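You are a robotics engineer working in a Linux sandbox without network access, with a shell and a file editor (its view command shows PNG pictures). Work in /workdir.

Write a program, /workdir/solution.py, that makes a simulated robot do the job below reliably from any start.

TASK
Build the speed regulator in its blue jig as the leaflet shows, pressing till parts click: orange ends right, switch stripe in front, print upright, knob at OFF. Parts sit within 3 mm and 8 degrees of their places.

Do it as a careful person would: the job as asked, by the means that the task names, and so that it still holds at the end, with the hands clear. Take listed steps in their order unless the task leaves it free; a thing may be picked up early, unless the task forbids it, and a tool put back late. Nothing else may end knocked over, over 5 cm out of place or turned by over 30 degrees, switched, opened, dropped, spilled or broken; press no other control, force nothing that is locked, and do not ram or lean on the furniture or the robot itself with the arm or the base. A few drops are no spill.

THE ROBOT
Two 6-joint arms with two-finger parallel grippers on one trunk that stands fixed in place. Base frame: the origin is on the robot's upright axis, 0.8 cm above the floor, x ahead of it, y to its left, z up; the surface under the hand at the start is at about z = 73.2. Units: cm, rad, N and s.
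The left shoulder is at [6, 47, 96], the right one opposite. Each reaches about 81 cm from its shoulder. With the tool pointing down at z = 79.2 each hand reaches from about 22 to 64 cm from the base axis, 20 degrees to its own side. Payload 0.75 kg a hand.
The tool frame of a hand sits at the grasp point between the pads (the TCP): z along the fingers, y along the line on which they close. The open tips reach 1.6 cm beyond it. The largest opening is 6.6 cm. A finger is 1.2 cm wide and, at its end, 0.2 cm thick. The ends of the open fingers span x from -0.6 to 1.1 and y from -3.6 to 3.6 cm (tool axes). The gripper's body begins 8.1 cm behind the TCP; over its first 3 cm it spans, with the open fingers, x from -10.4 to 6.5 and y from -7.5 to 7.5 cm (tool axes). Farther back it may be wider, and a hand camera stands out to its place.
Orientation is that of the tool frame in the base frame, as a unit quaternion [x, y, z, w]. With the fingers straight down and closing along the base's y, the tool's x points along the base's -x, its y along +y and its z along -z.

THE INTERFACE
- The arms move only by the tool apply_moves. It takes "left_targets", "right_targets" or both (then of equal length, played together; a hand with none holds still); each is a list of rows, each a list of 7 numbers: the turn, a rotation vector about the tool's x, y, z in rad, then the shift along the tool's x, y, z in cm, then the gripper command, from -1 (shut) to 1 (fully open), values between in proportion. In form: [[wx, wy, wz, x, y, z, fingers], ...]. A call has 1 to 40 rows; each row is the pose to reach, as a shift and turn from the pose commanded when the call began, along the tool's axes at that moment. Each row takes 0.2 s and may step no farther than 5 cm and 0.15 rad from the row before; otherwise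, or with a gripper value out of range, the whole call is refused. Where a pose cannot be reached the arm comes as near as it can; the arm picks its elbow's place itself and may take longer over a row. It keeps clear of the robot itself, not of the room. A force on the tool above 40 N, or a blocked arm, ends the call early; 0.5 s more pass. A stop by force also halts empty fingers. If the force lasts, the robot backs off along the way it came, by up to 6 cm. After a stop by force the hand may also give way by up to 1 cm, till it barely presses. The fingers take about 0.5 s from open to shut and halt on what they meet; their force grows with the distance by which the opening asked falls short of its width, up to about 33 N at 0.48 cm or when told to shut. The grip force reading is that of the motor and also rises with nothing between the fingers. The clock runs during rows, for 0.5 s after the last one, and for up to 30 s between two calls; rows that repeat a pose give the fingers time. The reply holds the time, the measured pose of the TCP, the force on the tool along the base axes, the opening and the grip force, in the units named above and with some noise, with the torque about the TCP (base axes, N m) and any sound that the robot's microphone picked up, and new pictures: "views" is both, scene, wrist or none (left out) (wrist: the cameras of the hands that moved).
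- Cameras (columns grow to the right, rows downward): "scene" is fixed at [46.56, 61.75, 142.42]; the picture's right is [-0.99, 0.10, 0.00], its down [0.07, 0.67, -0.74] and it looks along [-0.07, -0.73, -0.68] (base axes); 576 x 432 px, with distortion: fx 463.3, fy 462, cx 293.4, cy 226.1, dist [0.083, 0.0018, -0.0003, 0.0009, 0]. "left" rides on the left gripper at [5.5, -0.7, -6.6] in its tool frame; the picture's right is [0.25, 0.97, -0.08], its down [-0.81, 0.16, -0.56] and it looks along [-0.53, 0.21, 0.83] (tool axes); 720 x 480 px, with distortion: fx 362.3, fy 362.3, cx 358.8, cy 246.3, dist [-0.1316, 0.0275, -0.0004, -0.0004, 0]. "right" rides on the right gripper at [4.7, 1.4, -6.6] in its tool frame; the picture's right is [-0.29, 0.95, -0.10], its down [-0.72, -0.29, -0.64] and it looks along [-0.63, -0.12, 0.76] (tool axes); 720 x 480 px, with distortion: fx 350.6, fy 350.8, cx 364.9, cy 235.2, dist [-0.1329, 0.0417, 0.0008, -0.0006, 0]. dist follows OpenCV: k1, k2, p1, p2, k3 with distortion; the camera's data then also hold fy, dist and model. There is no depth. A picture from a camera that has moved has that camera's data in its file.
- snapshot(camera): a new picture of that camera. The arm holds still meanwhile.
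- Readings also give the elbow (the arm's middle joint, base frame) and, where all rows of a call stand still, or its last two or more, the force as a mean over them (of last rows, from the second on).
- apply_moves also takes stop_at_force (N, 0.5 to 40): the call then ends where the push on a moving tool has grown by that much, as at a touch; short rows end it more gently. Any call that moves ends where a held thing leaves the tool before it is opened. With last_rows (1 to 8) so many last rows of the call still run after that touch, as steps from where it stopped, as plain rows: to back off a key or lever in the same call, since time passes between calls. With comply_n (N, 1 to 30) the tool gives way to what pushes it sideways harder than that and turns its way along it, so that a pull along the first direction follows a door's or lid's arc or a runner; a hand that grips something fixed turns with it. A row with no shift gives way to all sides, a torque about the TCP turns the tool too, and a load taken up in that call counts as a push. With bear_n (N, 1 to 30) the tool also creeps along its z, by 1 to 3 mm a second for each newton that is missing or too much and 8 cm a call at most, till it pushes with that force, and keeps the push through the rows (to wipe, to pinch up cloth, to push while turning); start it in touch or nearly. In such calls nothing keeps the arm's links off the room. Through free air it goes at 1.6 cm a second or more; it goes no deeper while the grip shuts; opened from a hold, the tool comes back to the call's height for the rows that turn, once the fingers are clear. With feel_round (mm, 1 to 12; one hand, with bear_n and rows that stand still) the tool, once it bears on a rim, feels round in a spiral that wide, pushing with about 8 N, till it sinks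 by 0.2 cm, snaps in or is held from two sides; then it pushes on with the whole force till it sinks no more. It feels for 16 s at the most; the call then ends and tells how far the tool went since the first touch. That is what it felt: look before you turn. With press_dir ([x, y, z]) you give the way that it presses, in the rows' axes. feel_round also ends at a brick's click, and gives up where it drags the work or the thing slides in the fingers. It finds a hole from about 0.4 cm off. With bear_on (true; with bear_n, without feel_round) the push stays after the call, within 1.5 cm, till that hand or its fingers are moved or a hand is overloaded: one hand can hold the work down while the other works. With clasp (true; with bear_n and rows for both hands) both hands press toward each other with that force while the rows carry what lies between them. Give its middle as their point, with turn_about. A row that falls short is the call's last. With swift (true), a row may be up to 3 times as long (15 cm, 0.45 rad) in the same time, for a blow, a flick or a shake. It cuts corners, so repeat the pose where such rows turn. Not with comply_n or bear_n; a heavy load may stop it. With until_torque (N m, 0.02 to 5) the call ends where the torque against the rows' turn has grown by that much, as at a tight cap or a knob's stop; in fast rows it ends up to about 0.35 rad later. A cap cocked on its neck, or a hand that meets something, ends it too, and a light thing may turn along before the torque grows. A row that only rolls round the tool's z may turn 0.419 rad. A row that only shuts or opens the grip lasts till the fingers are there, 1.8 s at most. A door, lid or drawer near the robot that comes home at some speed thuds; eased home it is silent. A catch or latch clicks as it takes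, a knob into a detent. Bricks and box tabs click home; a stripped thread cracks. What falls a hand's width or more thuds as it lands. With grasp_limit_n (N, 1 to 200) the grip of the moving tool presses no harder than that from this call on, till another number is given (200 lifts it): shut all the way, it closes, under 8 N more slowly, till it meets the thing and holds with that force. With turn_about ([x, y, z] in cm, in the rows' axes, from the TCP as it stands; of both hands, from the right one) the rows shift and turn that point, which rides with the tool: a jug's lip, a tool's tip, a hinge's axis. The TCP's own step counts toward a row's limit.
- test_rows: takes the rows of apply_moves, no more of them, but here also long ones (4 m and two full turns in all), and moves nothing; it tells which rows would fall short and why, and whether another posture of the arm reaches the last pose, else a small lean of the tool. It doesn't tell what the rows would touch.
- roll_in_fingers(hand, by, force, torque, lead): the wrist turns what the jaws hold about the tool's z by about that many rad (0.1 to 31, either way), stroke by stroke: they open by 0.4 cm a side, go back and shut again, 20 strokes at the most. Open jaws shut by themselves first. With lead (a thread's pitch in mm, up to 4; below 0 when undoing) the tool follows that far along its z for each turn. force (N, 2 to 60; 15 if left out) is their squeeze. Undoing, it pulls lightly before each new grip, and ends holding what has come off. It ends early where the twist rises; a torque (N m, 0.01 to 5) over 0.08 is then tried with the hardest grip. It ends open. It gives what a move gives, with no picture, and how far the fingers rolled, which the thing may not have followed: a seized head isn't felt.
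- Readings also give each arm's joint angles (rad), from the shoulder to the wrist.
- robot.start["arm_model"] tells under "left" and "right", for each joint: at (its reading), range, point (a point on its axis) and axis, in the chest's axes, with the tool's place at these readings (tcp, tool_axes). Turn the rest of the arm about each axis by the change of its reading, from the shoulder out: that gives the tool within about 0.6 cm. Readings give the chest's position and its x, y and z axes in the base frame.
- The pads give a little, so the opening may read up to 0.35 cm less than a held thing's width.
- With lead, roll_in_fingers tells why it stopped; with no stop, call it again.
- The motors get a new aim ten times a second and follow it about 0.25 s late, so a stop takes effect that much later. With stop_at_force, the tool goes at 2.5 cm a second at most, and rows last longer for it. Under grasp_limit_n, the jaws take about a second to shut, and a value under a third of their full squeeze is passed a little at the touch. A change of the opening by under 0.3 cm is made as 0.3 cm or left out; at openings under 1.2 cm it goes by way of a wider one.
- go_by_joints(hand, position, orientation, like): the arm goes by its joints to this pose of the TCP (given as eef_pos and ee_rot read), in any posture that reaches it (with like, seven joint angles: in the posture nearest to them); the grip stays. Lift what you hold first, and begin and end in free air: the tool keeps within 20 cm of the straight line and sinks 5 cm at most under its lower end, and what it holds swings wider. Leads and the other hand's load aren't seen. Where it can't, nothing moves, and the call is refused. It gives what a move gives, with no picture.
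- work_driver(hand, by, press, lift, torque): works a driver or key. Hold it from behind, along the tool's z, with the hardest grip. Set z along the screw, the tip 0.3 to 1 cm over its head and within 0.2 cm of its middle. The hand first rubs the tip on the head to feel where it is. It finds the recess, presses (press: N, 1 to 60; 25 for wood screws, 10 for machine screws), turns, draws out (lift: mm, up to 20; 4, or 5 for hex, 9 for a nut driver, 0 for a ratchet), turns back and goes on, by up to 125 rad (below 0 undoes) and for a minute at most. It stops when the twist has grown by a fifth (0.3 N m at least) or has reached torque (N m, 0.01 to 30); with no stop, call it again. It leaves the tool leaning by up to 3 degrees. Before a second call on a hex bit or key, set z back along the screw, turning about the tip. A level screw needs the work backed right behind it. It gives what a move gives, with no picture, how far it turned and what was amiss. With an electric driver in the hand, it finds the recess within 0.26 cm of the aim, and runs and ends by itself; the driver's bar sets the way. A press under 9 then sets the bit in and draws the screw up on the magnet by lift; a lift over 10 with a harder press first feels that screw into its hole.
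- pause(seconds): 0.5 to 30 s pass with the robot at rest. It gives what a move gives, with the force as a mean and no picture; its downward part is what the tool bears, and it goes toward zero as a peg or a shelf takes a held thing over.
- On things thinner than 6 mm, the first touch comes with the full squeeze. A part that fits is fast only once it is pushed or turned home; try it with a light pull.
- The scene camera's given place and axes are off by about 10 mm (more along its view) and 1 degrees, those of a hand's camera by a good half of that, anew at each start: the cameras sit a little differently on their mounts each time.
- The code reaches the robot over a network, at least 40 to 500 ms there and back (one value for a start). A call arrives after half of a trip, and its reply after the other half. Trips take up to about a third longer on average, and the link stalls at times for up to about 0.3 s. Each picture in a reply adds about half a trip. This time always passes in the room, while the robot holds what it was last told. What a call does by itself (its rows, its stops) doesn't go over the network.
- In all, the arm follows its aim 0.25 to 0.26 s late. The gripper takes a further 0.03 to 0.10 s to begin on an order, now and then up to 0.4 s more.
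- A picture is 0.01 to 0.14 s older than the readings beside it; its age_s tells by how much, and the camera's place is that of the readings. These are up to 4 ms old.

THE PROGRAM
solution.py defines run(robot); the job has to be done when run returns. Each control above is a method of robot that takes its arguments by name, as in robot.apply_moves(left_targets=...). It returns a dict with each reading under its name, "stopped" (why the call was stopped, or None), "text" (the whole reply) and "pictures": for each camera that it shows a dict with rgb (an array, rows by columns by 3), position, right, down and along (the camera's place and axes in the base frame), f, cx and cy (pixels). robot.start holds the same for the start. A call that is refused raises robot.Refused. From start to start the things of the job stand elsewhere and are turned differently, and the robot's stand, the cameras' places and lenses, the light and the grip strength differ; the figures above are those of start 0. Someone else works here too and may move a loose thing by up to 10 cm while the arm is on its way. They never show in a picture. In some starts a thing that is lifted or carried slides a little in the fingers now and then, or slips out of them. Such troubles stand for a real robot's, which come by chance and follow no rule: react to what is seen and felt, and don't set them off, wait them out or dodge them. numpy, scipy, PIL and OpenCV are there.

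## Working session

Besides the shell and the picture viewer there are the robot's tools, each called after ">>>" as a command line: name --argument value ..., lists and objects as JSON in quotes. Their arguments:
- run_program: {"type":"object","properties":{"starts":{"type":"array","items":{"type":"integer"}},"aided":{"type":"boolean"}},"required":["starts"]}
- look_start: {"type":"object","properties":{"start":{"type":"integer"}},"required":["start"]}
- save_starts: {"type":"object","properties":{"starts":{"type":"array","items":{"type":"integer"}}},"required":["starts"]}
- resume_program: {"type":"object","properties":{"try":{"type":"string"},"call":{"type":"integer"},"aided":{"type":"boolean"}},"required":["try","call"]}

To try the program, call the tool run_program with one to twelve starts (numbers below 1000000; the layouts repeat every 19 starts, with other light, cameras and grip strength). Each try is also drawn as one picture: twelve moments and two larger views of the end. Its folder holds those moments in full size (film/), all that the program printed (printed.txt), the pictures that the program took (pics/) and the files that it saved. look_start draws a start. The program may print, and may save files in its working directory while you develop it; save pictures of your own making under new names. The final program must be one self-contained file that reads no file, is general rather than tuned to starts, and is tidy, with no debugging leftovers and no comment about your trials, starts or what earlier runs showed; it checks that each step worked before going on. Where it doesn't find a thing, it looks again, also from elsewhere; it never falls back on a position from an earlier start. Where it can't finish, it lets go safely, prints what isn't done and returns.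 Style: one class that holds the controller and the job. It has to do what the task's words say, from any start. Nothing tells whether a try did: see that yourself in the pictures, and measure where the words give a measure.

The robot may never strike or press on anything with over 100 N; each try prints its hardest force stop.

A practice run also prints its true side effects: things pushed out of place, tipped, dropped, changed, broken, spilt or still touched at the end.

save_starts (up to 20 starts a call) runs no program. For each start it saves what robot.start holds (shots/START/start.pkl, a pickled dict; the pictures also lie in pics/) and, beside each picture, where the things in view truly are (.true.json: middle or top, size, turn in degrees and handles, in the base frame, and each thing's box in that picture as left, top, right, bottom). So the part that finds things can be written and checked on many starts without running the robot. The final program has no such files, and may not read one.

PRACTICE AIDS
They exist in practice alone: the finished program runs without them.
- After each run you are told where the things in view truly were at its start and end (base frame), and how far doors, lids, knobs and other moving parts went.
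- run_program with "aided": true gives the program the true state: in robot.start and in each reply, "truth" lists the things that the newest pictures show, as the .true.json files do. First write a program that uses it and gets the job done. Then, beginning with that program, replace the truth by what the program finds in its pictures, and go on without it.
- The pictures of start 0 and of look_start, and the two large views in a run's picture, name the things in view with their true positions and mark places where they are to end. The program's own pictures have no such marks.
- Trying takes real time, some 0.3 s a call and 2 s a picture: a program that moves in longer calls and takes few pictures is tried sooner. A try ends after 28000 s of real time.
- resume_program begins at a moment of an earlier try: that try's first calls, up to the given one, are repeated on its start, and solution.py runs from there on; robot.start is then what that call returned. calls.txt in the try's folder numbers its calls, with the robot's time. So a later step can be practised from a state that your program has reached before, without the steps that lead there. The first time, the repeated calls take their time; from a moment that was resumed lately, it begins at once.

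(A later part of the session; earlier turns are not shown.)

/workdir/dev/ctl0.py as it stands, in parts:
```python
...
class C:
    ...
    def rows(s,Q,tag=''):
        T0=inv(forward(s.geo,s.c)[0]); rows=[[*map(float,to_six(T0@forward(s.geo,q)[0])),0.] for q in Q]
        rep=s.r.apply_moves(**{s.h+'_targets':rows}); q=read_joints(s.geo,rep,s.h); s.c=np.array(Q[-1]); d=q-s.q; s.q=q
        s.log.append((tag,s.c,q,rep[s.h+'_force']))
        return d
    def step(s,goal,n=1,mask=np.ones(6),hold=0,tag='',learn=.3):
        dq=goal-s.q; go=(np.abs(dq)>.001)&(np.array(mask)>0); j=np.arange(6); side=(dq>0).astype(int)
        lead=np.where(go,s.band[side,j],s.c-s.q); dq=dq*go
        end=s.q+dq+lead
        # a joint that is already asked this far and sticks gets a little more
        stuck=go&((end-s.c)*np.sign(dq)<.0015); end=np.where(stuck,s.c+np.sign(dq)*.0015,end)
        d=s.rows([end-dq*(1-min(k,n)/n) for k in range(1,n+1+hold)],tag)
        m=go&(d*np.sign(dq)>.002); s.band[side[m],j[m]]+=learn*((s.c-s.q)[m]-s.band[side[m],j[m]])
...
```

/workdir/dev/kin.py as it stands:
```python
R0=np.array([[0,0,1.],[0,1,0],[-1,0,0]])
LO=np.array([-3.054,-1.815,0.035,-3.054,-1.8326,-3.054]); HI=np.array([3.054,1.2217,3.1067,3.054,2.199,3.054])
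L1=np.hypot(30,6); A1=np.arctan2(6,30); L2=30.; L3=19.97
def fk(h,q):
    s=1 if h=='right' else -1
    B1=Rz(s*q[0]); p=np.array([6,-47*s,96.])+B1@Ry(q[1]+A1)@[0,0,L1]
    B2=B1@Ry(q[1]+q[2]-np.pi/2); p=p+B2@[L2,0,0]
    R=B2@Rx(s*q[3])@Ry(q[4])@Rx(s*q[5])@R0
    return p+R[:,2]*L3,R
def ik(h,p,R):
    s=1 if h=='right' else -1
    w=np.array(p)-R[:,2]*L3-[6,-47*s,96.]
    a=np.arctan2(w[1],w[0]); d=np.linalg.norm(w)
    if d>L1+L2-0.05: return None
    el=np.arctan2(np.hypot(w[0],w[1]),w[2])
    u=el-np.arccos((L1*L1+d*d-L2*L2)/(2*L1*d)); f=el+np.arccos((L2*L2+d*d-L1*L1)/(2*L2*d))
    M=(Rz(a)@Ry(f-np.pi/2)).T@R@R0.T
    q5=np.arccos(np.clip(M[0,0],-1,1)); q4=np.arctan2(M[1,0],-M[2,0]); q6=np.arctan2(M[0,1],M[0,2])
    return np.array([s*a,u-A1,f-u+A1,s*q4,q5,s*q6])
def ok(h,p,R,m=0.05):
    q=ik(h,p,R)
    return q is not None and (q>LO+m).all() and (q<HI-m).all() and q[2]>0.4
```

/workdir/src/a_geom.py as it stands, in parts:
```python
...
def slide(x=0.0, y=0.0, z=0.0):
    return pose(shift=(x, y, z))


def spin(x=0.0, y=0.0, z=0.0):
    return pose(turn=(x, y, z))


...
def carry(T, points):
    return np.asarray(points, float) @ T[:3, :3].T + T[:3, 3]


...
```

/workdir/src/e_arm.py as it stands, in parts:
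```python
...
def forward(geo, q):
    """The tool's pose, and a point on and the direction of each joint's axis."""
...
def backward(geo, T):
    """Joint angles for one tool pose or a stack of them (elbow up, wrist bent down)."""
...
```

```bash
cd /workdir && cat solution.py | tail -60; cat dev/base.py dev/expl.py dev/kinfit.py; ls runs/011_start8 runs/005_start1 shots/0 shots/0/pics; cat start0/pics/000_left.json
```

```text
                     np.arccos(np.clip((z * e1).sum(-1), -1, 1)),
                     s * np.arctan2((y * e1).sum(-1), -(x * e1).sum(-1))], -1)


def weight_torques(T, points, axes):
    """Torque (N m) that the arm's own weight puts on each joint."""
    centres = np.array([points[0], 0.33 * points[1] + 0.67 * points[2], 0.65 * points[2] + 0.35 * points[3],
                        0.17 * points[2] + 0.83 * points[3], *carry(T, [(0, 0, -15.3), (-1, 0, -9)])])
    moments = np.cumsum((LINK_MASSES[:, None] * centres)[::-1], 0)[::-1]
    moments -= np.cumsum(LINK_MASSES[::-1])[::-1, None] * points
    return -0.0981 * (axes[:, 0] * moments[:, 1] - axes[:, 1] * moments[:, 0])


def read_joints(geo, reply, hand):
    """Joint angles, sharpened beyond their rounding by the readings of the tool and the elbow."""
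    q = np.array(reply[hand + "_joint angles"])[JOINTS]
    T, points, axes = forward(geo, q)
    turn = Rotation.from_quat(reply[hand + "_ee_rot"]) * Rotation.from_matrix(T[:3, :3].T)
    elbow = np.cross(axes, points[2] - points).T * (1, 1, 0, 0, 0, 0)
    A = np.vstack([np.eye(6) / 1e-3, np.cross(axes, T[:3, 3] - points).T / 0.005, elbow / 0.012, axes.T / 7e-4])
    b = np.concatenate([np.zeros(6), (reply[hand + "_eef_pos"] - T[:3, 3]) / 0.005,
                        (reply[hand + "_elbow"] - points[2]) / 0.012, turn.as_rotvec() / 7e-4])
    return q + np.linalg.lstsq(A, b, rcond=None)[0]


import pickle
np.set_printoptions(precision=2,suppress=True,linewidth=170)
class C:
    def __init__(s,robot,h):
        s.r=robot; s.h=h; s.geo=arm_geometry(robot.start,h); s.q=read_joints(s.geo,robot.start,h); s.c=s.q.copy()
        s.band=np.array([[-3,-36,-6,-3,-7,-3],[3,8,9,2,1,3]])*1e-3; s.log=[]
    def rows(s,Q,tag=''):
        T0=inv(forward(s.geo,s.c)[0]); rows=[[*map(float,to_six(T0@forward(s.geo,q)[0])),0.] for q in Q]
        rep=s.r.apply_moves(**{s.h+'_targets':rows}); q=read_joints(s.geo,rep,s.h); s.c=np.array(Q[-1]); d=q-s.q; s.q=q
        s.log.append((tag,s.c,q,rep[s.h+'_force']))
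        return d
    def step(s,goal,n=1,mask=np.ones(6),hold=0,tag='',learn=.3):
        dq=goal-s.q; go=(np.abs(dq)>.001)&(np.array(mask)>0); j=np.arange(6); side=(dq>0).astype(int)
        lead=np.where(go,s.band[side,j],s.c-s.q); dq=dq*go
        end=s.q+dq+lead
        # a joint that is already asked this far and sticks gets a little more
        stuck=go&((end-s.c)*np.sign(dq)<.0015); end=np.where(stuck,s.c+np.sign(dq)*.0015,end)
        d=s.rows([end-dq*(1-min(k,n)/n) for k in range(1,n+1+hold)],tag)
        m=go&(d*np.sign(dq)>.002); s.band[side[m],j[m]]+=learn*((s.c-s.q)[m]-s.band[side[m],j[m]])
    def T(s): return forward(s.geo,s.q)[0]@slide(z=2.5)
def run(robot):
    h='right'; c=C(robot,h); out=[]
    G=slide(56,-47,86)@spin(y=-.3)@spin(y=np.pi)
    q0=backward(c.geo,G); a=c.c; c.rows([a+(q0-a)*k/25 for k in range(1,26)])
    def go(tag,six,n):
        for k in range(n):
            T=forward(c.geo,c.c)[0]@to_pose(np.array(six,float)); c.c=backward(c.geo,T)
            rep=robot.apply_moves(right_targets=[[*map(float,six),0.]]*4)
            out.append((tag,c.c,read_joints(c.geo,rep,h),rep.get('right_mean force',rep['right_force'])))
    go('zero',[0]*6,6)
    go('x',[0,0,0,-.02,0,0],40); go('x',[0,0,0,.02,0,0],50)
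    go('ry',[0,.001,0,0,0,0],40); go('ry',[0,-.001,0,0,0,0],50)
    go('j5',[0,.001,0,.02,0,0],40); go('j5',[0,-.001,0,-.02,0,0],50)
    go('rz',[0,0,.001,0,0,0],40)
    pickle.dump(out,open('log.pkl','wb'))
import numpy as np, pickle, json
from scipy.spatial.transform import Rotation as Rot
np.set_printoptions(precision=3, suppress=True, linewidth=160)
DOWN = np.diag([-1.,1,-1])
def Rz(a): return Rot.from_euler('z',a).as_matrix()
def Ry(a): return Rot.from_euler('y',a).as_matrix()
def Rx(a): return Rot.from_euler('x',a).as_matrix()
class B:
    def __init__(s, robot):
        s.r=robot; s.last=robot.start; s.log=[]
        s.cmd={h:s.pose(h) for h in('left','right')}
        s.g={'left':1.,'right':1.}
        s.truth={}
        s.note(robot.start,'start')
    def note(s,rep,tag):
        s.last=rep
        t=rep.get('truth')
        if t:
            if isinstance(t,dict): t=t.get('things',[])
            for x in t: s.truth[x['name']]=x
        s.log.append(dict(tag=tag,rep=dict(rep),cmd={h:(s.cmd[h][0].copy(),s.cmd[h][1].copy()) for h in s.cmd}))
        return rep
    def save(s):
        import cv2
        for e in s.log[1:]:
            for c in e['rep']['pictures'].values(): c['rgb']=cv2.imencode('.png',c['rgb'],[cv2.IMWRITE_PNG_COMPRESSION,6])[1]
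        pickle.dump(s.log,open('log.pkl','wb'))
    def pose(s,h):
        return np.array(s.last[h+'_eef_pos'],float), Rot.from_quat(s.last[h+'_ee_rot']).as_matrix()
    def go(s,h,p=None,R=None,g=None,step=3.,hold=1,tag='go',**kw):
        p0,R0=s.cmd[h]
        p=p0 if p is None else np.array(p,float); R=R0 if R is None else R
        if g is not None: s.g[h]=g
        w=Rot.from_matrix(R0.T@R).as_rotvec(); d=R0.T@(p-p0)
        n=int(max(1,np.ceil(np.linalg.norm(d)/step),np.ceil(np.linalg.norm(w)/0.13)))
        rows=[list(w*k/n)+list(d*k/n)+[s.g[h]] for k in range(1,n+1)]
        rows+=[rows[-1]]*hold
        rep=s.r.apply_moves(**{h+'_targets':[[float(v) for v in r] for r in rows]},**kw)
        s.cmd[h]=(p,R)
        s.note(rep,tag)
        if rep['stopped']: print('STOP',rep['text'])
        return rep
    def snap(s,c,tag='snap'):
        rep=s.r.snapshot(camera=c)
        last=s.last
        s.note(rep,tag)
        if 'left_eef_pos' not in rep: s.last=last
        return rep
    def cam(s,h):
        st=s.r.start; c=st['pictures'][h]
        R=Rot.from_quat(st[h+'_ee_rot']).as_matrix(); p=np.array(st[h+'_eef_pos'])
        return R.T@(c['position']-p), R.T@np.array([c['right'],c['down'],c['along']]).T
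    def look(s,h,target,dist,R,tag='look'):
        cp,cR=s.cam(h)
        a=cR[:,2]-0.25*cR[:,1]; a/=np.linalg.norm(a)
        p=np.array(target)-R@(cp+a*dist)
        s.go(h,p,R)
        return s.snap(h,tag)
def layout(b):
    def d(L): return sum(np.abs(np.array(L[n][:3])-t['centre']).sum() for n,t in b.truth.items() if n in L)
    k=min(range(19),key=lambda i:d(LAY[i])); return k,LAY[k]
BODY=np.array([[x,y,z] for x in(-10.4,6.5) for y in(-7.5,7.5) for z in(-8.1,-13)])
TIPS=np.array([[x,y,1.6] for x in(-.6,1.1) for y in(-3.6,3.6)])
def goj(b,h,p,R,g=None,hold=1,tag='go',**kw):
    p0,R0_=b.cmd[h]; qa=ik(h,p0,R0_); qb=ik(h,p,R)
    if g is not None: b.g[h]=g
    n=1
    while True:
        P=[fk(h,qa+(qb-qa)*k/n) for k in range(n+1)]
        if all(np.linalg.norm(u[0]-v[0])<3.5 and Rot.from_matrix(u[1].T@v[1]).magnitude()<0.14 for u,v in zip(P,P[1:])): break
        n+=1
    if n>36:
        goj(b,h,*P[n//2],hold=0); return goj(b,h,p,R,g,hold,tag,**kw)
    rows=[[float(v) for v in [*Rot.from_matrix(R0_.T@r).as_rotvec(),*(R0_.T@(x-p0)),b.g[h]]] for x,r in P[1:]]
    rep=b.r.apply_moves(**{h+'_targets':rows+[rows[-1]]*hold},**kw)
    b.cmd[h]=(np.array(p,float),R); b.note(rep,tag)
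    if rep['stopped'] or 'reach' in rep['text']: print('STOP',rep['text']); raise Exception('stop')
    return rep
def view(b,h,target,az,el,dist,zt,clear=4.5):
    cp,cR=b.cam(h)
    a=np.array([0.5,0,2.5])-cp; a/=np.linalg.norm(a)
    v=np.array([np.cos(az)*np.cos(el),np.sin(az)*np.cos(el),-np.sin(el)])
    Ra=Rot.align_vectors([v],[a])[0].as_matrix(); best=None
    qc=ik(h,*b.cmd[h])
    for dd in (0,1.5,3,5):
      for r in np.arange(0,6.28,.1):
        R=Rot.from_rotvec(v*r).as_matrix()@Ra; p=np.array(target)-v*(dist+dd)-R@cp
        if not ok(h,p,R): continue
        q=ik(h,p,R)
        if q[4]<0.35 or abs(q[3])>1.6: continue
        if (BODY@R.T+p)[:,2].min()<zt+6 or (TIPS@R.T+p)[:,2].min()<zt+clear: continue
        Bp=BODY@R.T+p
        if (np.hypot(Bp[:,0],Bp[:,1])-0.6*(Bp[:,2]-zt)).max()>68: continue
        c=abs(R[2,1])*3+0.1*np.abs(q-qc).sum()+R[2,2]
        if best is None or c<best[0]: best=(c,p,R)
      if best: return best[1:]
def visit(b,h,p,R,tag):
    p0,Rp=b.cmd[h]
    qa=ik(h,p0,Rp); qb=ik(h,p,R)
    zs=[(TIPS@fk(h,qa+(qb-qa)*t)[1].T+fk(h,qa+(qb-qa)*t)[0])[:,2].min() for t in np.linspace(0,1,11)]
    if min(zs)<min(zs[0],zs[-1])-0.5:
        qm=(qa+qb)/2; qm[1]-=0.12; goj(b,h,*fk(h,qm),hold=0)
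    goj(b,h,p,R,hold=2,tag=tag,views='wrist')
from eng import *
from scipy.optimize import least_squares
exec(open('base.py').read()); exec(open('kin.py').read())
D=pickle.load(open('kin.pkl','rb'))
def chain(h,q):
    s=1 if h=='right' else -1
    T=slide(6,-47*s,96); fr=[]
    for pre,ax,a in [(np.eye(4),(0,0,s),q[0]),(np.eye(4),(0,1,0),q[1]),(slide(6,0,30),(0,1,0),q[2]-np.pi/2),(slide(30),(s,0,0),q[3]),(np.eye(4),(0,1,0),q[4]),(np.eye(4),(s,0,0),q[5])]:
        T=T@pre@pose(np.array(ax)*a); fr.append((T[:3,3],T[:3,:3]@ax))
    return T@slide(19.97)@spin(y=np.pi/2),fr
def grav(h,q):
    T,fr=chain(h,q); ms=[(1,(fr[1][0]*.33+fr[2][0]*.67),.79),(2,fr[2][0]*.65+fr[3][0]*.35,.32),(3,fr[2][0]*.17+fr[3][0]*.83,.41),(4,carry(T,[0,0,-15.3]),.115),(5,carry(T,[-1,0,-9]),.6)]
    return np.array([sum(m*9.81*-np.cross(fr[i][1],c-fr[i][0])[2]/100 for k,c,m in ms if k>=i) for i in range(6)])
def fit(obs,terms,verbose=True):
    h=obs[0]['hand']; names=sorted({o['name'] for o in obs})
    for o in obs:
        o['qq']=ik(h,o['tool'][:3,3],o['tool'][:3,:3]); o['g']=grav(h,o['qq']); o['e']=ik(h,*o['cmd'])-o['qq']
        o['L']=np.linalg.cholesky(np.linalg.inv(np.linalg.inv(o['info']+certainty(1,10))*2+np.linalg.inv(certainty(.002,.03)))).T
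    sig={'off':.04,'grav':np.array([.01,.01,.02,.05,.05,.05]),'sgn':.01,'dir':.01,'err':.5,'base':np.array([.01]*3+[.3]*3),'he':np.array([.004]*3+[.05]*3),'tool':np.array([.04]*3+[.3]*3),'scale':.02,'sin':.02,'cos':.02}
    def res(x,raw=False):
        P={t:x[6*i:6*i+6]*sig[t] for i,t in enumerate(terms)}; y=x[6*len(terms):].reshape(-1,6); r=[]; z=np.zeros(6)
        for o in obs:
            q=o['qq']; G=lambda k:P.get(k,z)
            dq=G('off')+G('grav')*o['g']+G('sgn')*np.tanh(o['g']/.02)+G('dir')*np.sign(o['q']-o['qprev'])+G('err')*o['e']+G('scale')*q+G('sin')*np.sin(q)+G('cos')*np.cos(q)
            S=slide(6,47 if h=='left' else -47,96)
            tool=S@to_pose(G('base'))@inv(S)@chain(h,q+dq)[0]@to_pose(G('he'))@to_pose(G('tool'))
            k=names.index(o['name']); W=o['W']@to_pose(y[k]*([.001,.001,.05,1.5,1.5,.3] if o['name']=='jig' else [.003,.003,.006,.03,.03,.03]))
            e=to_six(inv(o['T'])@o['F']@inv(tool)@W); r.append(e if raw else o['L']@e)
        return np.array(r) if raw else np.concatenate(r+[x])
    r=least_squares(res,np.zeros(6*(len(terms)+len(names))),loss='soft_l1',f_scale=2,max_nfev=12); E=res(r.x,True)
    print(terms,'cost %.0f/%d'%(r.cost,3*len(obs)),'rms deg %.2f cm %.3f'%(np.sqrt((E[:,:3]**2).mean())*57.3,np.sqrt((E[:,3:]**2).mean())))
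    if verbose:
        for i,t in enumerate(terms): print('    ',t,r.x[6*i:6*i+6]*sig[t])
if __name__=='__main__':
  for r in ['005_start1','005_start2']:
    print(r)
    for t in [[],['off'],['tool'],['off','grav','he'],['off','grav','tool'],['off','grav','he','sgn'],['off','grav','he','dir'],['off','grav','he','base'],['off','grav','he','scale']]: fit(D[r],t,False)
    fit(D[r],['off','grav','tool','sgn','dir','base','scale'])
runs/005_start1:
calls.txt
film
film.png
log.pkl
pics
printed.txt
solution.py

runs/011_start8:
calls.txt
film
film.png
log.pkl
pics
printed.txt
solution.py

shots/0:
pics
start.pkl

shots/0/pics:
000_left.json
000_left.png
000_left.true.json
000_right.json
000_right.png
000_right.true.json
000_scene.json
000_scene.png
000_scene.true.json
{"position": [27.85, 11.34, 108.2], "right": [-0.2454, 0.9649, 0.0936], "down": [0.8195, 0.1549, 0.5517], "along": [0.5179, 0.2121, -0.8288], "f": 362.3, "cx": 358.8, "cy": 246.3, "fy": 362.3, "dist": [-0.1316, 0.0275, -0.0004, -0.0004, 0], "model": "radial", "age_s": 0.041}
```

View /workdir/start0/pics/000_scene.png

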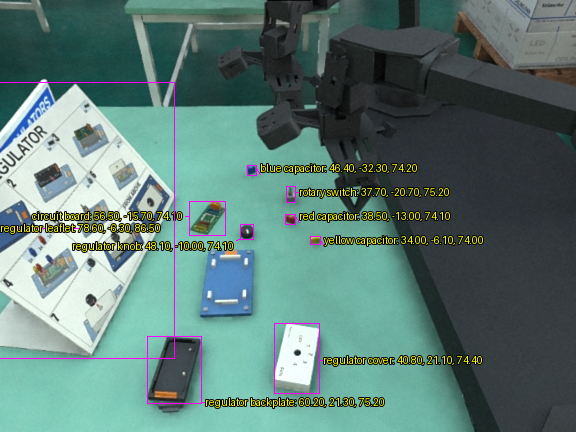

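View /workdir/start0/pics/000_right.png

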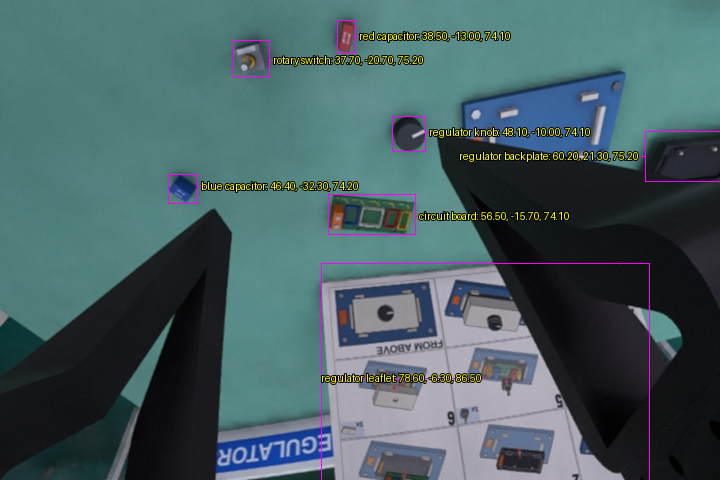

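```bash
cd /workdir && for r in 006_start1 007_start1 009_start1; do echo == $r; sed -n '/^def run/,$p' runs/$r/solution.py; head -c 1500 runs/$r/printed.txt; done; cat dev/pl.py; grep -ho '"tilt": [0-9.]*' shots/*/pics/*.true.json | sort | uniq -c; python3 -c "
import json
print(json.load(open('shots/0/pics/000_scene.true.json')))" | head -c 2500
```

```text
== 006_start1
def run(robot):
    b=B(robot); k,L=layout(b); zt=L['jig'][2]-.5; h='left'
    def show(tag):
        p,R=b.pose(h); print(tag,'cmd',b.cmd[h][0],'got',p,'eq',((ik(h,*b.cmd[h])-ik(h,p,R))*1000).round(1),'F',b.last[h+'_force'])
    try:
        R=Rx(-.3)@Rz(np.pi/2)@DOWN
        P=np.array([38,5,zt+6.]); goj(b,h,P,R,g=-1); show('a')
        b.go(h,P,hold=3); show('hold'); b.note(robot.pause(seconds=3),'p'); show('pause')
        for ax in range(3):
            for s in (1,1,1,1,1,-1,-1,-1,-1,-1,-1,-1):
                P=P.copy(); P[ax]+=s*.1; b.go(h,P); show('xyz'[ax])
        rep=b.go(h,P-[0,0,6],step=.3,stop_at_force=6); show('touch'); 
        b.go(h); show('still')
        rep=b.go(h,hold=5,bear_n=15,press_dir=[float(v) for v in R.T@[0,0,-1]]); print({k:v for k,v in rep.items() if k not in robot.start}); show('bear')
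        b.go(h); show('still')
        b.go(h,b.cmd[h][0]+[0,0,3]); show('up')
    finally:
        b.save()
a cmd [38.   5.  80.6] got [38.39  4.92 81.25] eq [ 1.7  9.   7.5 11.7 -3.3 -4.8] F [-0.8, 0.6, 1.6]
hold cmd [38.   5.  80.6] got [38.39  4.92 81.24] eq [ 2.6  7.8  9.5  9.2 -6.4 -2.8] F [-1.4, 1.2, 1.9]
pause cmd [38.   5.  80.6] got [38.39  4.92 81.24] eq [ 2.6  7.8  9.5  9.2 -6.4 -2.8] F [-0.9, 2.3, 1.4]
x cmd [38.1  5.  80.6] got [38.35  4.97 81.04] eq [ 0.3  6.1  5.8 12.2 -4.4 -7.7] F [-3.6, 3.5, 0.0]
x cmd [38.2  5.  80.6] got [38.34  4.98 81.02] eq [-0.3  7.9  1.2  8.4 -1.8 -3.9] F [-2.1, 2.1, 0.3]
x cmd [38.3  5.  80.6] got [38.34  4.97 81.02] eq [-2.   9.6 -2.1  8.4  0.1 -5.2] F [-2.8, 2.4, 1.2]
x cmd [38.4  5.  80.6] got [38.34  4.97 81.02] eq [-3.5 11.5 -5.8  8.3  2.1 -6.2] F [-1.9, 2.3, 0.8]
x cmd [38.5  5.  80.6] got [38.36  4.96 81.  ] eq [-4.9 12.5 -8.4  8.2  4.1 -7.1] F [-3.5, 3.9, 0.6]
x cmd [38.4  5.  80.6] got [38.4   4.92 81.02] eq [-3.2  8.4  0.6  9.4 -3.  -7.5] F [-1.6, 1.5, 0.8]
x cmd [38.3  5.  80.6] got [38.4   4.92 81.02] eq [-1.7  6.5  4.3  9.5 -5.1 -6.5] F [-0.3, 0.8, 0.7]
x cmd [38.2  5.  80.6] got [38.4   4.92 81.02] eq [-0.1  4.5  8.   9.5 -7.1 -5.4] F [-1.4, 0.3, 0.2]
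x cmd [38.1  5.  80.6] got [38.4   4.92 81.  ] eq [ 1.3  3.2  9.4  8.9 -5.6 -3.4] F [1.3, -1.3, 2.4]
x cmd [38.   5.  80.6] got [38.29  5.02 80.83] eq [ 2.7  0.6  8.4  8.2 -6.3 -1.3] F [2.0, -1.9, 1.0]
x cmd [37.9  5.  80.6] got [38.28  5.03 80.79] eq [ 4.1 -1.6 11.1  8.4 -7.1 -1.6] F [2.2, -2.2, 0.7]
x cmd [37.8  5.  80.6] got [38.02  5.04 80.62] eq [ 1.9 -3.4  8.4  8.5 -6.2 -3.== 007_start1
def run(robot):
    b=J(robot); k,L=layout(b); zt=L['jig'][2]-.5; h='left' if k==1 else 'right'; rng=np.random.default_rng(k)
    try:
        R=Rx(-.3)@Rz(np.pi/2)@DOWN if k==1 else Rx(.4)@Rz(-np.pi/2)@DOWN
        q0=ik(h,np.array([*L['jig'][:2],zt+8.]),R); print(q0); b.to(h,q0,25)
        # slow triangle
        amp=np.array([10,40,22,20,20,20])*1e-3
        for u in np.concatenate([np.linspace(0,1,13)[1:],np.linspace(1,-1,25)[1:],np.linspace(-1,1,25)[1:]]): b.to(h,q0+amp*u,1,tag='tri')
        for n in (1,3,6):
            for i in range(45): b.to(h,q0+amp*1.3*rng.uniform(-1,1,6),n,tag='rnd%d'%n)
        for i in range(12):
            b.to(h,q0-amp*2,2,tag='back'); b.to(h,q0+amp*rng.uniform(-.2,.2,6),5,tag='rep')
    finally:
        b.save()
[0.534 0.792 1.158 0.297 1.055 1.975]
Traceback (most recent call last):
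  File "solution.py", line 151, in run
    for i in range(45): b.to(h,q0+amp*1.3*rng.uniform(-1,1,6),n,tag='rnd%d'%n)
                        ~~~~^^^^^^^^^^^^^^^^^^^^^^^^^^^^^^^^^^^^^^^^^^^^^^^^^^
  File "solution.py", line 141, in to
    q0=s.q[h]; return s.rows(h,[q0+(q-q0)*min(k,n)/n for k in range(1,n+1+hold)],**kw)
                      ~~~~~~^^^^^^^^^^^^^^^^^^^^^^^^^^^^^^^^^^^^^^^^^^^^^^^^^^^^^^^^^^
  File "solution.py", line 137, in rows
    rep=s.r.apply_moves(**{h+'_targets':rows},**kw); s.cmd[h]=P[-1]; s.q[h]=np.array(Q[-1]); s.note(rep,tag); s.log[-1]['Q']=np.array(Q); s.log[-1]['h']=h
Refused: row 1 steps farther than a row can; nothing moved
== 009_start1
def run(robot):
    b=J(robot); k,L=layout(b); zt=L['jig'][2]-.5; h='left' if k==1 else 'right'; rng=np.random.default_rng(k)
    try:
        R=Rx(-.3)@Rz(np.pi/2)@DOWN if k==1 else Rx(.4)@Rz(-np.pi/2)@DOWN
        q0=ik(h,np.array([*L['jig'][:2],zt+8.]),R); print(q0); b.to(h,q0,25)
        # slow triangle
        amp=np.array([10,40,22,20,20,20])*1e-3
        for u in np.concatenate([np.linspace(0,1,13)[1:],np.linspace(1,-1,25)[1:],np.linspace(-1,1,25)[1:]]): b.to(h,q0+amp*u,1,tag='tri')
        for n in (2,6):
            for i in range(45): b.to(h,q0+amp*1.3*rng.uniform(-1,1,6),n,tag='rnd%d'%n)
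        for i in range(12):
            b.to(h,q0-amp*2,3,tag='back'); b.to(h,q0+amp*rng.uniform(-.2,.2,6),5,tag='rep')
    finally:
        b.save()
[0.534 0.792 1.158 0.297 1.055 1.975]
from eng import *
L=pickle.load(open(f'../runs/{sys.argv[1]}/log.pkl','rb'))
c=np.array([e[1] for e in L]); q=np.array([e[2] for e in L]); F=np.array([e[3] for e in L])
im=np.full((5*170,1320,3),255,'uint8'); X=np.arange(len(c))*1300/len(c)+10
def pl(y,r,col,lo,hi): cv2.polylines(im,[np.stack([X,170*r+165-(y-lo)/(hi-lo)*160],1).astype('int32')],False,col)
for r,j in enumerate((1,2,4,5)):
    lo,hi=min(c[:,j].min(),q[:,j].min()),max(c[:,j].max(),q[:,j].max()); pl(c[:,j],r,(0,0,255),lo,hi); pl(q[:,j],r,(0,0,0),lo,hi); cv2.putText(im,'j%d %.0f'%(j+1,(hi-lo)*1e3),(0,170*r+90),0,.5,(255,0,0))
pl(F[:,0],4,(0,0,255),-8,8); pl(F[:,2],4,(255,0,0),-8,8)
cv2.imwrite('/tmp/m.png',im)
    909 "tilt": 0
     42 "tilt": 7
{'time_s': 0.0, 'things': [{'name': 'regulator backplate', 'centre': [60.2, 21.3, 75.2], 'size': [10.4, 5.6, 1.6], 'yaw': 80.0, 'tilt': 0, 'foot_top_z': [74.4, 76.0], 'box': [147, 336, 201, 403]}, {'name': 'circuit board', 'centre': [56.5, -15.7, 74.1], 'size': [8.9, 4.3, 1.8], 'yaw': -116.0, 'tilt': 0, 'foot_top_z': [73.2, 75.0], 'box': [189, 201, 225, 235]}, {'name': 'yellow capacitor', 'centre': [34.0, -6.1, 74.0], 'size': [0.7, 2.0, 1.5], 'yaw': -88.0, 'tilt': 0, 'foot_top_z': [73.2, 74.7], 'box': [310, 236, 320, 244]}, {'name': 'red capacitor', 'centre': [38.5, -13.0, 74.1], 'size': [0.9, 2.0, 1.7], 'yaw': 60.0, 'tilt': 0, 'foot_top_z': [73.2, 74.9], 'box': [285, 214, 295, 224]}, {'name': 'blue capacitor', 'centre': [46.4, -32.3, 74.2], 'size': [1.1, 2.0, 1.9], 'yaw': -65.0, 'tilt': 0, 'foot_top_z': [73.2, 75.1], 'box': [247, 165, 256, 175]}, {'name': 'rotary switch', 'centre':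 [37.7, -20.7, 75.2], 'size': [2.0, 2.0, 4.0], 'yaw': -95.0, 'tilt': 0, 'foot_top_z': [73.2, 77.2], 'box': [286, 186, 295, 202]}, {'name': 'regulator cover', 'centre': [40.8, 21.1, 74.4], 'size': [10.4, 5.6, 2.4], 'yaw': 73.0, 'tilt': 0, 'foot_top_z': [73.2, 75.6], 'box': [274, 323, 319, 393]}, {'name': 'regulator knob', 'centre': [48.1, -10.0, 74.1], 'size': [2.8, 2.8, 1.7], 'yaw': -79.0, 'tilt': 0, 'foot_top_z': [73.2, 74.9], 'box': [240, 224, 253, 239]}, {'name': 'regulator leaflet', 'centre': [78.6, -6.3, 86.5], 'size': [42.0, 19.3, 26.5], 'yaw': -104.0, 'tilt': 0, 'foot_top_z': [73.2, 99.8], 'box': [-13, 82, 174, 358]}]}
```

```bash
cd /workdir && cat src/a_geom.py src/e_arm.py dev/ctl0.py > solution.py && sed -i 's/forward(s.geo,q)\[0\])),0.\] for/forward(s.geo,q)[0])),-1.] for/; s/s.log.append((tag,s.c,q,rep\[s.h+._force.\]))/s.log.append((tag,s.c,q,rep.get(s.h+"_mean force",rep[s.h+"_force"]),rep[s.h+"_wrist_torque"],Q[-3:][0],rep["text"]))/' solution.py && cat >> solution.py <<'EOF'
def run(robot):
    zt=min(t['foot_top_z'][0] for t in robot.start['truth']); out={}; rng=np.random.default_rng(0)
    K=np.array([43,265,227,10,37,10.])
    for h,s in(('right',-1),('left',1)):
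        c=C(robot,h); home=c.c.copy()
        def to(q,tag=''):
            a=c.c; n=int(np.abs(q-a).max()/.05)+3; n=min(n,39); c.rows([a+(q-a)*k/n for k in range(1,n+1)],tag)
        for lean in (spin(),spin(x=-s*.4),spin(y=-.4)):
            G=slide(32,s*36,zt+4)@lean@spin(y=np.pi)
            to(backward(c.geo,slide(z=5)@G)); to(backward(c.geo,G))
            for k in range(14):
                z0=c.T()[2,3]; c.step(backward(c.geo,slide(z=-.4)@forward(c.geo,c.q)[0]),2,tag='down',learn=0)
                if z0-c.T()[2,3]<.1 and k>1: break
            T,P,A=forward(c.geo,c.q); tip=carry(T,[.3,0,1.6]); J=np.cross(A,tip-P)/100; c0=c.c.copy()
            for F in [(0,0,-4),(0,0,-8),(0,0,-12),(0,0,-16),(0,0,-20),(0,0,-25),(4,0,-25),(-4,0,-25),(0,4,-25),(0,-4,-25),(0,0,-25),(0,0,-12),(0,0,0)]:
                a=c.c; q=c0+J@F/K; c.rows([a+(q-a)*min(k,3)/3 for k in range(1,8)],'press%s'%(F,))
                if h=='right': print(F,c.log[-1][3],c.log[-1][4],(c.q-c0)*1e3,carry(forward(c.geo,c.q)[0],[.3,0,1.6])-tip)
            to(backward(c.geo,slide(z=8)@G))
        n=0
        while n<40:
            G=slide(rng.uniform(25,56),s*rng.uniform(12,45),zt+rng.uniform(9,18))@spin(*rng.uniform(-.4,.4,2))@spin(z=rng.uniform(-1,1))@spin(y=np.pi); q=backward(c.geo,G)
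            if (q<c.geo.low+.1).any() or (q>c.geo.high-.1).any(): continue
            a=c.c; to(q,'far'); n+=1
        to(home); to(backward(c.geo,slide(28,s*50,zt+25)@spin(y=np.pi)))
        out[h]=(c.geo,c.log)
    pickle.dump(out,open('log.pkl','wb'))
EOF
grep -n "log.append\|rows=" solution.py
```

```text
155:        T0=inv(forward(s.geo,s.c)[0]); rows=[[*map(float,to_six(T0@forward(s.geo,q)[0])),-1.] for q in Q]
157:        s.log.append((tag,s.c,q,rep.get(s.h+"_mean force",rep[s.h+"_force"]),rep[s.h+"_wrist_torque"],Q[-3:][0],rep["text"]))
```

>>> run_program --starts '[3,11]' --aided true

```text
start 3: the program ran to its end; ended at 672 s after 214 calls; force stops 2, the hardest at 45 N; side effects: none; picture: runs/012_start3/film.png
truly, at the start (base frame, cm): regulator backplate middle [33.9, 15.1, 74.8], turned -67.0 degrees; circuit board middle [58.1, 29.3, 75.9], turned -99.0 degrees; yellow capacitor middle [36.9, -9.1, 74.8], turned 116.0 degrees; red capacitor middle [42.6, -10.1, 74.9], turned 90.0 degrees; blue capacitor middle [43.5, 0.4, 75.0], turned -61.0 degrees; rotary switch middle [37.9, -14.0, 76.0], turned -57.0 degrees; regulator cover middle [57.5, -10.5, 75.2], turned -87.0 degrees; regulator knob middle [67.9, -18.8, 74.9], turned -72.0 degrees
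truly, at the end (base frame, cm): regulator backplate middle [33.9, 15.1, 74.8], turned -67.0 degrees; circuit board middle [58.1, 29.3, 75.9], turned -99.0 degrees; yellow capacitor middle [36.9, -9.1, 74.8], turned 116.0 degrees; red capacitor middle [42.6, -10.1, 74.9], turned 90.0 degrees; blue capacitor middle [43.5, 0.4, 75.0], turned -61.0 degrees; rotary switch middle [37.9, -14.0, 76.0], turned -57.0 degrees; regulator cover middle [57.5, -10.5, 75.2], turned -87.0 degrees; regulator knob middle [67.9, -18.8, 74.9], turned -72.0 degrees
7 -55.7   -9.38 -28.37] [-1.21 -1.27 -1.54]
(0, 0, -25) [1.05, -0.13, 1.31] [0.05, 0.05, 0.07] [  5.13 -24.95   4.19 -69.73 -21.59 -40.28] [-1.54 -1.58 -1.89]
(4, 0, -25) [-1.24, -0.28, 1.39] [0.08, 0.08, 0.06] [ -4.43 -25.26   4.06 -46.7  -32.9  -34.45] [-1.06 -1.82 -1.85]
(-4, 0, -25) [0.78, -0.16, 0.91] [-0.09, -0.12, -0.09] [  14.85  -24.34    8.07 -108.27  -10.24  -28.85] [-2.3  -1.5  -2.05]
(0, 4, -25) [-1.62, -0.55, 1.25] [-0.06, -0.05, -0.01] [ 28.38 -22.63   7.17 -62.66  -9.36 -22.37] [-2.17 -0.77 -1.91]
(0, -4, -25) [-1.06, -0.06, 1.61] [0.11, 0.05, 0.08] [ -18.26  -23.49    7.32 -102.22  -30.45  -35.64] [-1.51 -2.59 -2.14]
(0, 0, -25) [0.02, 0.02, 0.85] [-0.08, -0.09, 0.0] [  2.11 -23.     7.24 -69.19 -31.13 -38.58] [-1.52 -1.8  -2.04]
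(0, 0, -12) [-1.39, 0.06, -1.17] [-0.11, -0.05, -0.06] [  7.23 -23.56   6.43 -12.32 -10.92 -23.22] [-1.45 -0.97 -1.68]
(0, 0, 0) [-0.36, 0.01, -2.7] [-0.06, -0.06, -0.04] [  5.61 -24.67  -5.35  34.43  11.08 -17.13] [-0.85 -0.3  -1.12]
(0, 0, -4) [0.4, 0.18, 0.64] [-0.07, -0.06, -0.05] [ -0.53 -52.05 -14.52 -17.56  -1.21  29.79] [-0.29 -0.15 -0.26]
(0, 0, -8) [0.21, 0.64, 0.73] [-0.07, -0.06, -0.07] [  3.42 -45.68 -13.27  -0.05  -2.03  15.29] [-0.55 -0.17 -0.52]
(0, 0, -12) [0.49, -0.06, 0.76] [-0.04, -0.09, -0.04] [  2.6  -42.82  -6.48  -0.98  -6.21  31.31] [-0.9  -0.3  -0.76]
(0, 0, -16) [0.24, 0.32, 0.57] [-0.1, -0.06, -0.02] [ -0.47 -40.58  -7.1   45.83 -17.2  -15.39] [-1.15 -0.34 -0.95]
(0, 0, -20) [0.03, -0.14, 0.62] [-0.09, -0.11, 0.0] [  0.59 -34.05  -0.66  28.67 -20.15  10.2 ] [-1.52 -0.43 -1.26]
(0, 0, -25) [0.3, 0.62, 0.62] [-0.09, -0.04, -0.01] [  0.23 -27.2    0.38  57.24 -30.4  -12.27] [-1.87 -0.43 -1.57]
(4, 0, -25) [-0.71, -0.01, 1.0] [0.1, 0.1, 0.06] [ -9.66 -27.72   0.48  17.72 -27.25  16.51] [-1.6  -0.65 -1.49]
(-4, 0, -25) [0.61, -0.55, 0.54] [-0.08, -0.08, -0.07] [  6.22 -27.14  10.14  44.85 -43.3   11.57] [-2.47 -0.26 -1.79]
(0, 4, -25) [-1.49, -1.32, 0.76] [-0.04, -0.04, 0.01] [ 23.38 -27.3    9.7   43.48 -47.12  -0.38] [-2.71  0.26 -1.8 ]
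(0, -4, -25) [0.5, 0.46, 0.27] [0.11, 0.06, 0.01] [-22.05 -26.83  10.03  57.51 -21.57   0.12] [-1.92 -1.41 -1.72]
(0, 0, -25) [-0.6, -0.84, 0.53] [-0.04, -0.09, -0.06] [ -4.07 -25.76   9.9   45.45 -30.1    3.98] [-2.2  -0.77 -1.77]
(0, 0, -12) [-0.77, -0.83, -0.41] [0.06, 0.07, 0.06] [ -3.23 -26.84   2.41  47.18 -19.1  -19.73] [-1.75 -0.75 -1.55]
(0, 0, 0) [0.03, 0.13, -0.92] [0.1, 0.08, 0.04] [ -3.21 -28.83  -7.5    0.3   -3.67   4.77] [-0.98 -0.63 -1.15]

start 11: the program ran to its end; ended at 733 s after 216 calls; force stops 2, the hardest at 46 N; side effects: none; picture: runs/012_start11/film.png
truly, at the start (base frame, cm): regulator backplate middle [43.3, 11.3, 75.7], turned -69.0 degrees; circuit board middle [60.2, 22.9, 77.0], turned -91.0 degrees; yellow capacitor middle [35.3, 1.3, 75.6], turned -67.0 degrees; red capacitor middle [57.6, -30.0, 75.7], turned 59.0 degrees; blue capacitor middle [48.0, -21.2, 75.8], turned -75.0 degrees; rotary switch middle [42.7, -23.2, 76.9], turned -58.0 degrees; regulator cover middle [61.2, -13.6, 76.1], turned -105.0 degrees; regulator knob middle [51.9, -19.1, 75.7], turned -145.0 degrees
truly, at the end (base frame, cm): regulator backplate middle [43.3, 11.3, 75.7], turned -69.0 degrees; circuit board middle [60.2, 22.9, 77.0], turned -91.0 degrees; yellow capacitor middle [35.3, 1.3, 75.6], turned -67.0 degrees; red capacitor middle [57.6, -30.0, 75.7], turned 59.0 degrees; blue capacitor middle [48.0, -21.2, 75.8], turned -75.0 degrees; rotary switch middle [42.7, -23.2, 76.9], turned -58.0 degrees; regulator cover middle [61.2, -13.6, 76.1], turned -105.0 degrees; regulator knob middle [51.9, -19.1, 75.7], turned -145.0 degrees
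9 -60.4  -13.68 -32.84] [-1.32 -1.31 -1.58]
(0, 0, -25) [0.55, 0.01, 1.43] [0.08, 0.09, 0.0] [  2.69 -26.67   2.49 -80.91 -18.77 -36.1 ] [-1.51 -1.59 -1.84]
(4, 0, -25) [-1.66, -0.1, 1.07] [0.07, 0.06, 0.08] [ -6.69 -26.86   3.38 -62.11 -31.55 -34.41] [-1.09 -1.85 -1.83]
(-4, 0, -25) [0.32, 0.13, 0.8] [-0.05, -0.07, -0.07] [  15.86  -25.04   10.31 -114.21   -6.36  -30.76] [-2.5  -1.43 -2.08]
(0, 4, -25) [-1.96, -0.61, 1.58] [-0.02, 0.0, 0.03] [ 25.57 -23.51   9.98 -55.8   -3.81 -35.87] [-2.29 -0.65 -1.86]
(0, -4, -25) [-1.82, 0.21, 1.68] [0.09, 0.08, -0.03] [ -16.17  -23.12   10.63 -110.98  -32.2   -34.24] [-1.69 -2.55 -2.24]
(0, 0, -25) [-1.9, -0.67, 1.34] [-0.04, -0.02, -0.01] [  0.76 -23.85  11.01 -86.64 -22.43 -31.8 ] [-1.9  -1.78 -2.09]
(0, 0, -12) [-0.5, 0.04, -0.62] [-0.04, -0.04, 0.0] [  3.46 -22.93   2.83 -14.41  -4.06 -36.58] [-1.38 -0.85 -1.59]
(0, 0, 0) [0.43, -0.41, -2.28] [-0.03, 0.02, 0.04] [  1.76 -22.97 -10.41  34.65  15.03 -22.48] [-0.7  -0.18 -1.03]
(0, 0, -4) [-0.24, -0.58, 0.55] [-0.03, -0.05, -0.02] [ -3.9  -51.19 -16.64  26.71  -2.05 -17.76] [-0.24 -0.08 -0.25]
(0, 0, -8) [0.17, -0.21, 1.04] [-0.08, -0.03, -0.07] [ -3.52 -47.02 -11.15 -13.48  -3.62  26.68] [-0.42 -0.11 -0.44]
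(0, 0, -12) [-1.15, -0.62, 0.29] [-0.07, -0.06, -0.03] [ -3.07 -41.03  -6.38  37.49  -9.93 -13.43] [-0.92 -0.26 -0.84]
(0, 0, -16) [0.04, -0.07, 0.81] [-0.05, -0.02, -0.04] [ -3.19 -36.45  -4.17   4.09 -14.18  25.48] [-1.02 -0.2  -0.98]
(0, 0, -20) [-0.83, -0.51, 0.35] [-0.04, -0.01, 0.0] [ -3.57 -32.43   3.58  20.95 -17.77  12.54] [-1.48 -0.41 -1.31]
(0, 0, -25) [0.0, 0.12, 0.82] [-0.06, -0.03, -0.07] [ -2.62 -27.13   7.47  -1.66 -26.    42.71] [-1.75 -0.32 -1.54]
(4, 0, -25) [-1.73, -0.78, 0.57] [0.02, 0.01, 0.07] [-15.8  -26.54   7.43  20.39 -25.77   8.91] [-1.66 -0.74 -1.59]
(-4, 0, -25) [0.32, 0.02, 0.8] [-0.03, -0.04, -0.04] [  7.63 -24.54  13.86  20.52 -31.68  35.17] [-2.3  -0.17 -1.8 ]
(0, 4, -25) [-1.5, -1.28, -0.02] [-0.12, -0.06, 0.0] [ 19.24 -24.8   13.34  46.54 -45.24  -5.89] [-2.64  0.35 -1.86]
(0, -4, -25) [-0.61, -0.27, 0.75] [0.08, 0.02, 0.04] [-22.28 -25.95  13.32  36.4   -8.22  19.  ] [-1.7  -1.41 -1.68]
(0, 0, -25) [-0.8, -0.84, 0.58] [-0.07, -0.06, -0.01] [ -5.85 -24.59  12.42  35.98 -26.04  10.2 ] [-2.06 -0.63 -1.77]
(0, 0, -12) [-0.63, -0.7, -0.12] [0.1, 0.02, 0.1] [ -5.33 -24.98   1.38  21.1  -15.93   0.39] [-1.46 -0.51 -1.48]
(0, 0, 0) [0.79, 0.07, -1.22] [0.08, 0.06, 0.03] [ -4.24 -29.85  -7.74  -7.49  -2.08  10.6 ] [-0.8  -0.41 -1.04]
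```

```bash
cd /workdir/dev && cat > t.py <<'EOF'
from eng import *
D=pickle.load(open('../runs/012_start3/log.pkl','rb'))
geo,L=D['right']
for e in L[:34]:
    T=forward(geo,e[2])[0]
    print(e[0],T[:3,3].round(2),((e[1]-e[2])*1e3).round(0),e[3], [l for l in e[6].split('\n') if 'stop' in l or 'reach' in l])
print(L[0][2])
EOF
python3 t.py
```

```text
 [ 31.97 -35.77  82.68] [ -1. -20.  13. -14. -11.  11.] [3.9, 1.0, -1.2] []
 [ 32.44 -35.64  78.48] [  0.  13.   8. -17.  -1.  17.] [0.6, 1.3, 1.5] []
down [ 32.5  -35.63  78.24] [ -1.  13.   9. -12.  -8.   8.] [0.7, 0.2, 1.1] []
down [ 32.59 -35.54  77.98] [ -2.  14.   7. -15.  -1.   8.] [1.0, -0.6, 0.9] []
down [ 32.76 -35.4   77.74] [ -2.  13.   8. -21.  -5.  15.] [0.9, -0.5, 1.8] []
down [ 32.79 -35.48  77.47] [ -2.  12.   7. -14. -11.   7.] [0.3, -1.1, 1.7] []
down [ 32.8  -35.46  77.16] [ -2.  11.   7. -13. -11.   6.] [0.0, 0.4, 1.0] []
down [ 32.82 -35.47  76.87] [ -2.  12.   7. -14. -10.   7.] [-1.3, 0.0, 2.6] []
down [ 32.79 -35.42  76.6 ] [ -3.  12.   7. -15. -13.   6.] [0.0, -1.3, 2.1] []
down [ 32.78 -35.44  76.27] [ -3.  11.   6. -14.  -8.   6.] [-0.5, -0.5, 1.5] []
down [ 32.81 -35.41  75.97] [ -3.  11.   7. -15. -10.   6.] [-0.6, 0.1, 1.5] []
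down [ 32.77 -35.4   75.74] [ -4.  14.   6. -16. -13.   6.] [-0.4, -0.4, 3.3] []
down [ 32.79 -35.41  75.72] [ -4.  22.   6. -15. -19.   7.] [-3.1, -4.0, 14.1] []
press(0, 0, -4) [ 32.8  -35.42  75.71] [ -4.  27.   6. -15. -14.   6.] [-5.18, -3.5, 30.01] []
press(0, 0, -8) [ 32.79 -35.43  75.71] [ -1.  31.   8. -24. -11.  17.] [-5.17, -3.57, 28.14] []
press(0, 0, -12) [ 32.79 -35.42  75.7 ] [ -2.  35.  10. -21. -10.  12.] [-4.0, -1.51, 30.23] []
press(0, 0, -16) [ 32.79 -35.43  75.7 ] [ -1.  40.  12. -25.  -9.  18.] [-2.18, -2.75, 33.31] []
press(0, 0, -20) [ 32.79 -35.43  75.7 ] [ -1.  45.  14. -25.  -6.  18.] [0.66, 0.33, 34.87] []
press(0, 0, -25) [ 32.81 -35.33  75.73] [ -4.  50.  18. -28.  -7.  17.] [-0.82, 0.69, 40.03] ['stops so far: 1, the hardest at 43 N', 'stopped in row 5 (right hand): the force on the tool passed its limit at 43 N (the readings are from after the stop); the commanded pose is now the measured one']
press(4, 0, -25) [ 33.47 -35.53  75.77] [ -6.  47.  12. -14.  -5.   7.] [-1.22, -0.07, 0.37] ['stops so far: 1, the hardest at 43 N']
press(-4, 0, -25) [ 32.44 -35.35  75.71] [  4.  54.  25. -18.  -0.  14.] [2.76, 0.08, 1.61] ['stops so far: 1, the hardest at 43 N']
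press(0, 4, -25) [ 32.48 -35.29  75.7 ] [ 18.  49.  13.  -4. -26.  16.] [-4.67, -10.56, 14.82] ['stops so far: 1, the hardest at 43 N']
press(0, -4, -25) [ 32.53 -35.56  75.68] [-28.  52.  19. -49.  -9.  18.] [-7.28, 10.28, 12.74] ['stops so far: 1, the hardest at 43 N']
press(0, 0, -25) [ 32.53 -35.52  75.69] [ -3.  51.  14. -20. -15.  19.] [-4.67, -0.54, 14.27] ['stops so far: 1, the hardest at 43 N']
press(0, 0, -12) [ 32.54 -35.49  75.7 ] [ -3.  37.   7. -22. -17.  13.] [-6.21, -1.23, 6.3] ['stops so far: 1, the hardest at 43 N']
press(0, 0, 0) [ 33.35 -35.2   76.02] [ -1.  28.  13. -24. -11.  15.] [-0.07, 0.12, -2.42] ['stops so far: 1, the hardest at 43 N']
 [ 32.47 -35.69  86.82] [  2.  28.   1. -11.  12.   3.] [0.1, 0.7, -3.8] ['stops so far: 1, the hardest at 43 N']
 [ 33.25 -35.28  85.09] [ -3.  55.  17. -34. -14.  17.] [0.9, 0.5, 1.3] ['stops so far: 1, the hardest at 43 N']
 [ 33.66 -35.19  80.1 ] [ -4.  56.  20. -33. -21.  12.] [-0.2, -0.7, 1.9] ['stops so far: 1, the hardest at 43 N']
down [ 33.89 -34.77  80.1 ] [ -3.  50.  19. -43. -21.  28.] [0.8, -0.6, 1.1] ['stops so far: 1, the hardest at 43 N']
down [ 34.29 -34.32  80.37] [ -3.  52.  18. -43. -22.  31.] [0.9, 0.7, 1.2] ['stops so far: 1, the hardest at 43 N']
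down [ 34.63 -33.88  80.59] [ -6.  53.  17. -34. -23.  18.] [0.6, -0.2, 2.0] ['stops so far: 1, the hardest at 43 N']
press(0, 0, -4) [ 34.46 -34.1   80.29] [ -6.  52.  20. -33. -24.  14.] [0.26, -0.05, 1.45] ['stops so far: 1, the hardest at 43 N']
press(0, 0, -8) [ 34.25 -34.34  80.06] [ -6.  55.  19. -36. -22.  15.] [0.16, 0.14, 1.29] ['stops so far: 1, the hardest at 43 N']
[0.402 0.099 2.325 0.014 0.736 0.389]
```

View /workdir/runs/012_start3/film.png

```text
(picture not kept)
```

```bash
cd /workdir && sed -i '/^def run/,$d' solution.py && cat >> solution.py <<'EOF'
def run(robot):
    zt=min(t['foot_top_z'][0] for t in robot.start['truth']); out={}; rng=np.random.default_rng(0)
    K=np.array([43,265,227,10,37,10.])
    for h,s in(('right',-1),):
        c=C(robot,h); home=c.c.copy()
        def to(q,tag=''):
            a=c.c; n=int(np.abs(q-a).max()/.05)+3; n=min(n,39); c.rows([a+(q-a)*k/n for k in range(1,n+1)],tag)
        for lean in (spin(),spin(x=-s*.3)@spin(y=-.25),spin(y=-.4)):
            G=slide(60,s*40,zt+4)@lean@spin(y=np.pi)
            to(backward(c.geo,slide(z=5)@G)); to(backward(c.geo,G))
            for k in range(20):
                z0=c.T()[2,3]; c.rows([backward(c.geo,slide(z=-.3)@forward(c.geo,c.c)[0])]*4,tag='down')
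                if z0-c.T()[2,3]<.1 and k>1: break
            T,P,A=forward(c.geo,c.q); tip=carry(T,[.3,0,1.6]); J=np.cross(A,tip-P)/100; c0=c.c.copy()
            for F in [(0,0,0),(0,0,-2),(0,0,-4),(0,0,-6),(0,0,-8),(0,0,-11),(0,0,-14),(0,0,-14),(0,0,-14),(0,0,-18),(4,0,-18),(-4,0,-18),(0,4,-18),(0,-4,-18),(0,0,-18),(0,0,-12),(0,0,-6),(0,0,0),(0,0,-18),(0,0,-22),(0,0,-26),(0,0,-30),(0,0,-34),(0,0,-38),(0,0,-44)]:
                a=c.c; q=c0+J@F/K; c.rows([a+(q-a)*min(k,3)/3 for k in range(1,8)],'press%s'%(F,))
                if 'stopped in' in c.log[-1][6]: c.c=c.q.copy(); break
            to(backward(c.geo,slide(z=8)@G))
        out[h]=(c.geo,c.log)
    pickle.dump(out,open('log.pkl','wb'))
EOF
cat > dev/t.py <<'EOF'
from eng import *
D=pickle.load(open('../runs/013_start3/log.pkl','rb'))
geo,L=D['right']
for e,n in zip(L,L[3:]+L[:3]):
    if e[0]=='down' and n[0]=='down' or e[0]=='': continue
    T,P,A=forward(geo,e[2]); tau=np.cross(A,T[:3,3]-P)@e[3]/100+A@e[4]
    print(e[0][-12:],carry(T,[.3,0,1.6]).round(2),((e[1]-e[2])*1e3).round(0).astype(int),np.round(e[3],1),-tau.round(1),'STOP' if 'stopped in' in e[6] else '')
EOF
```

```text
(no output)
```

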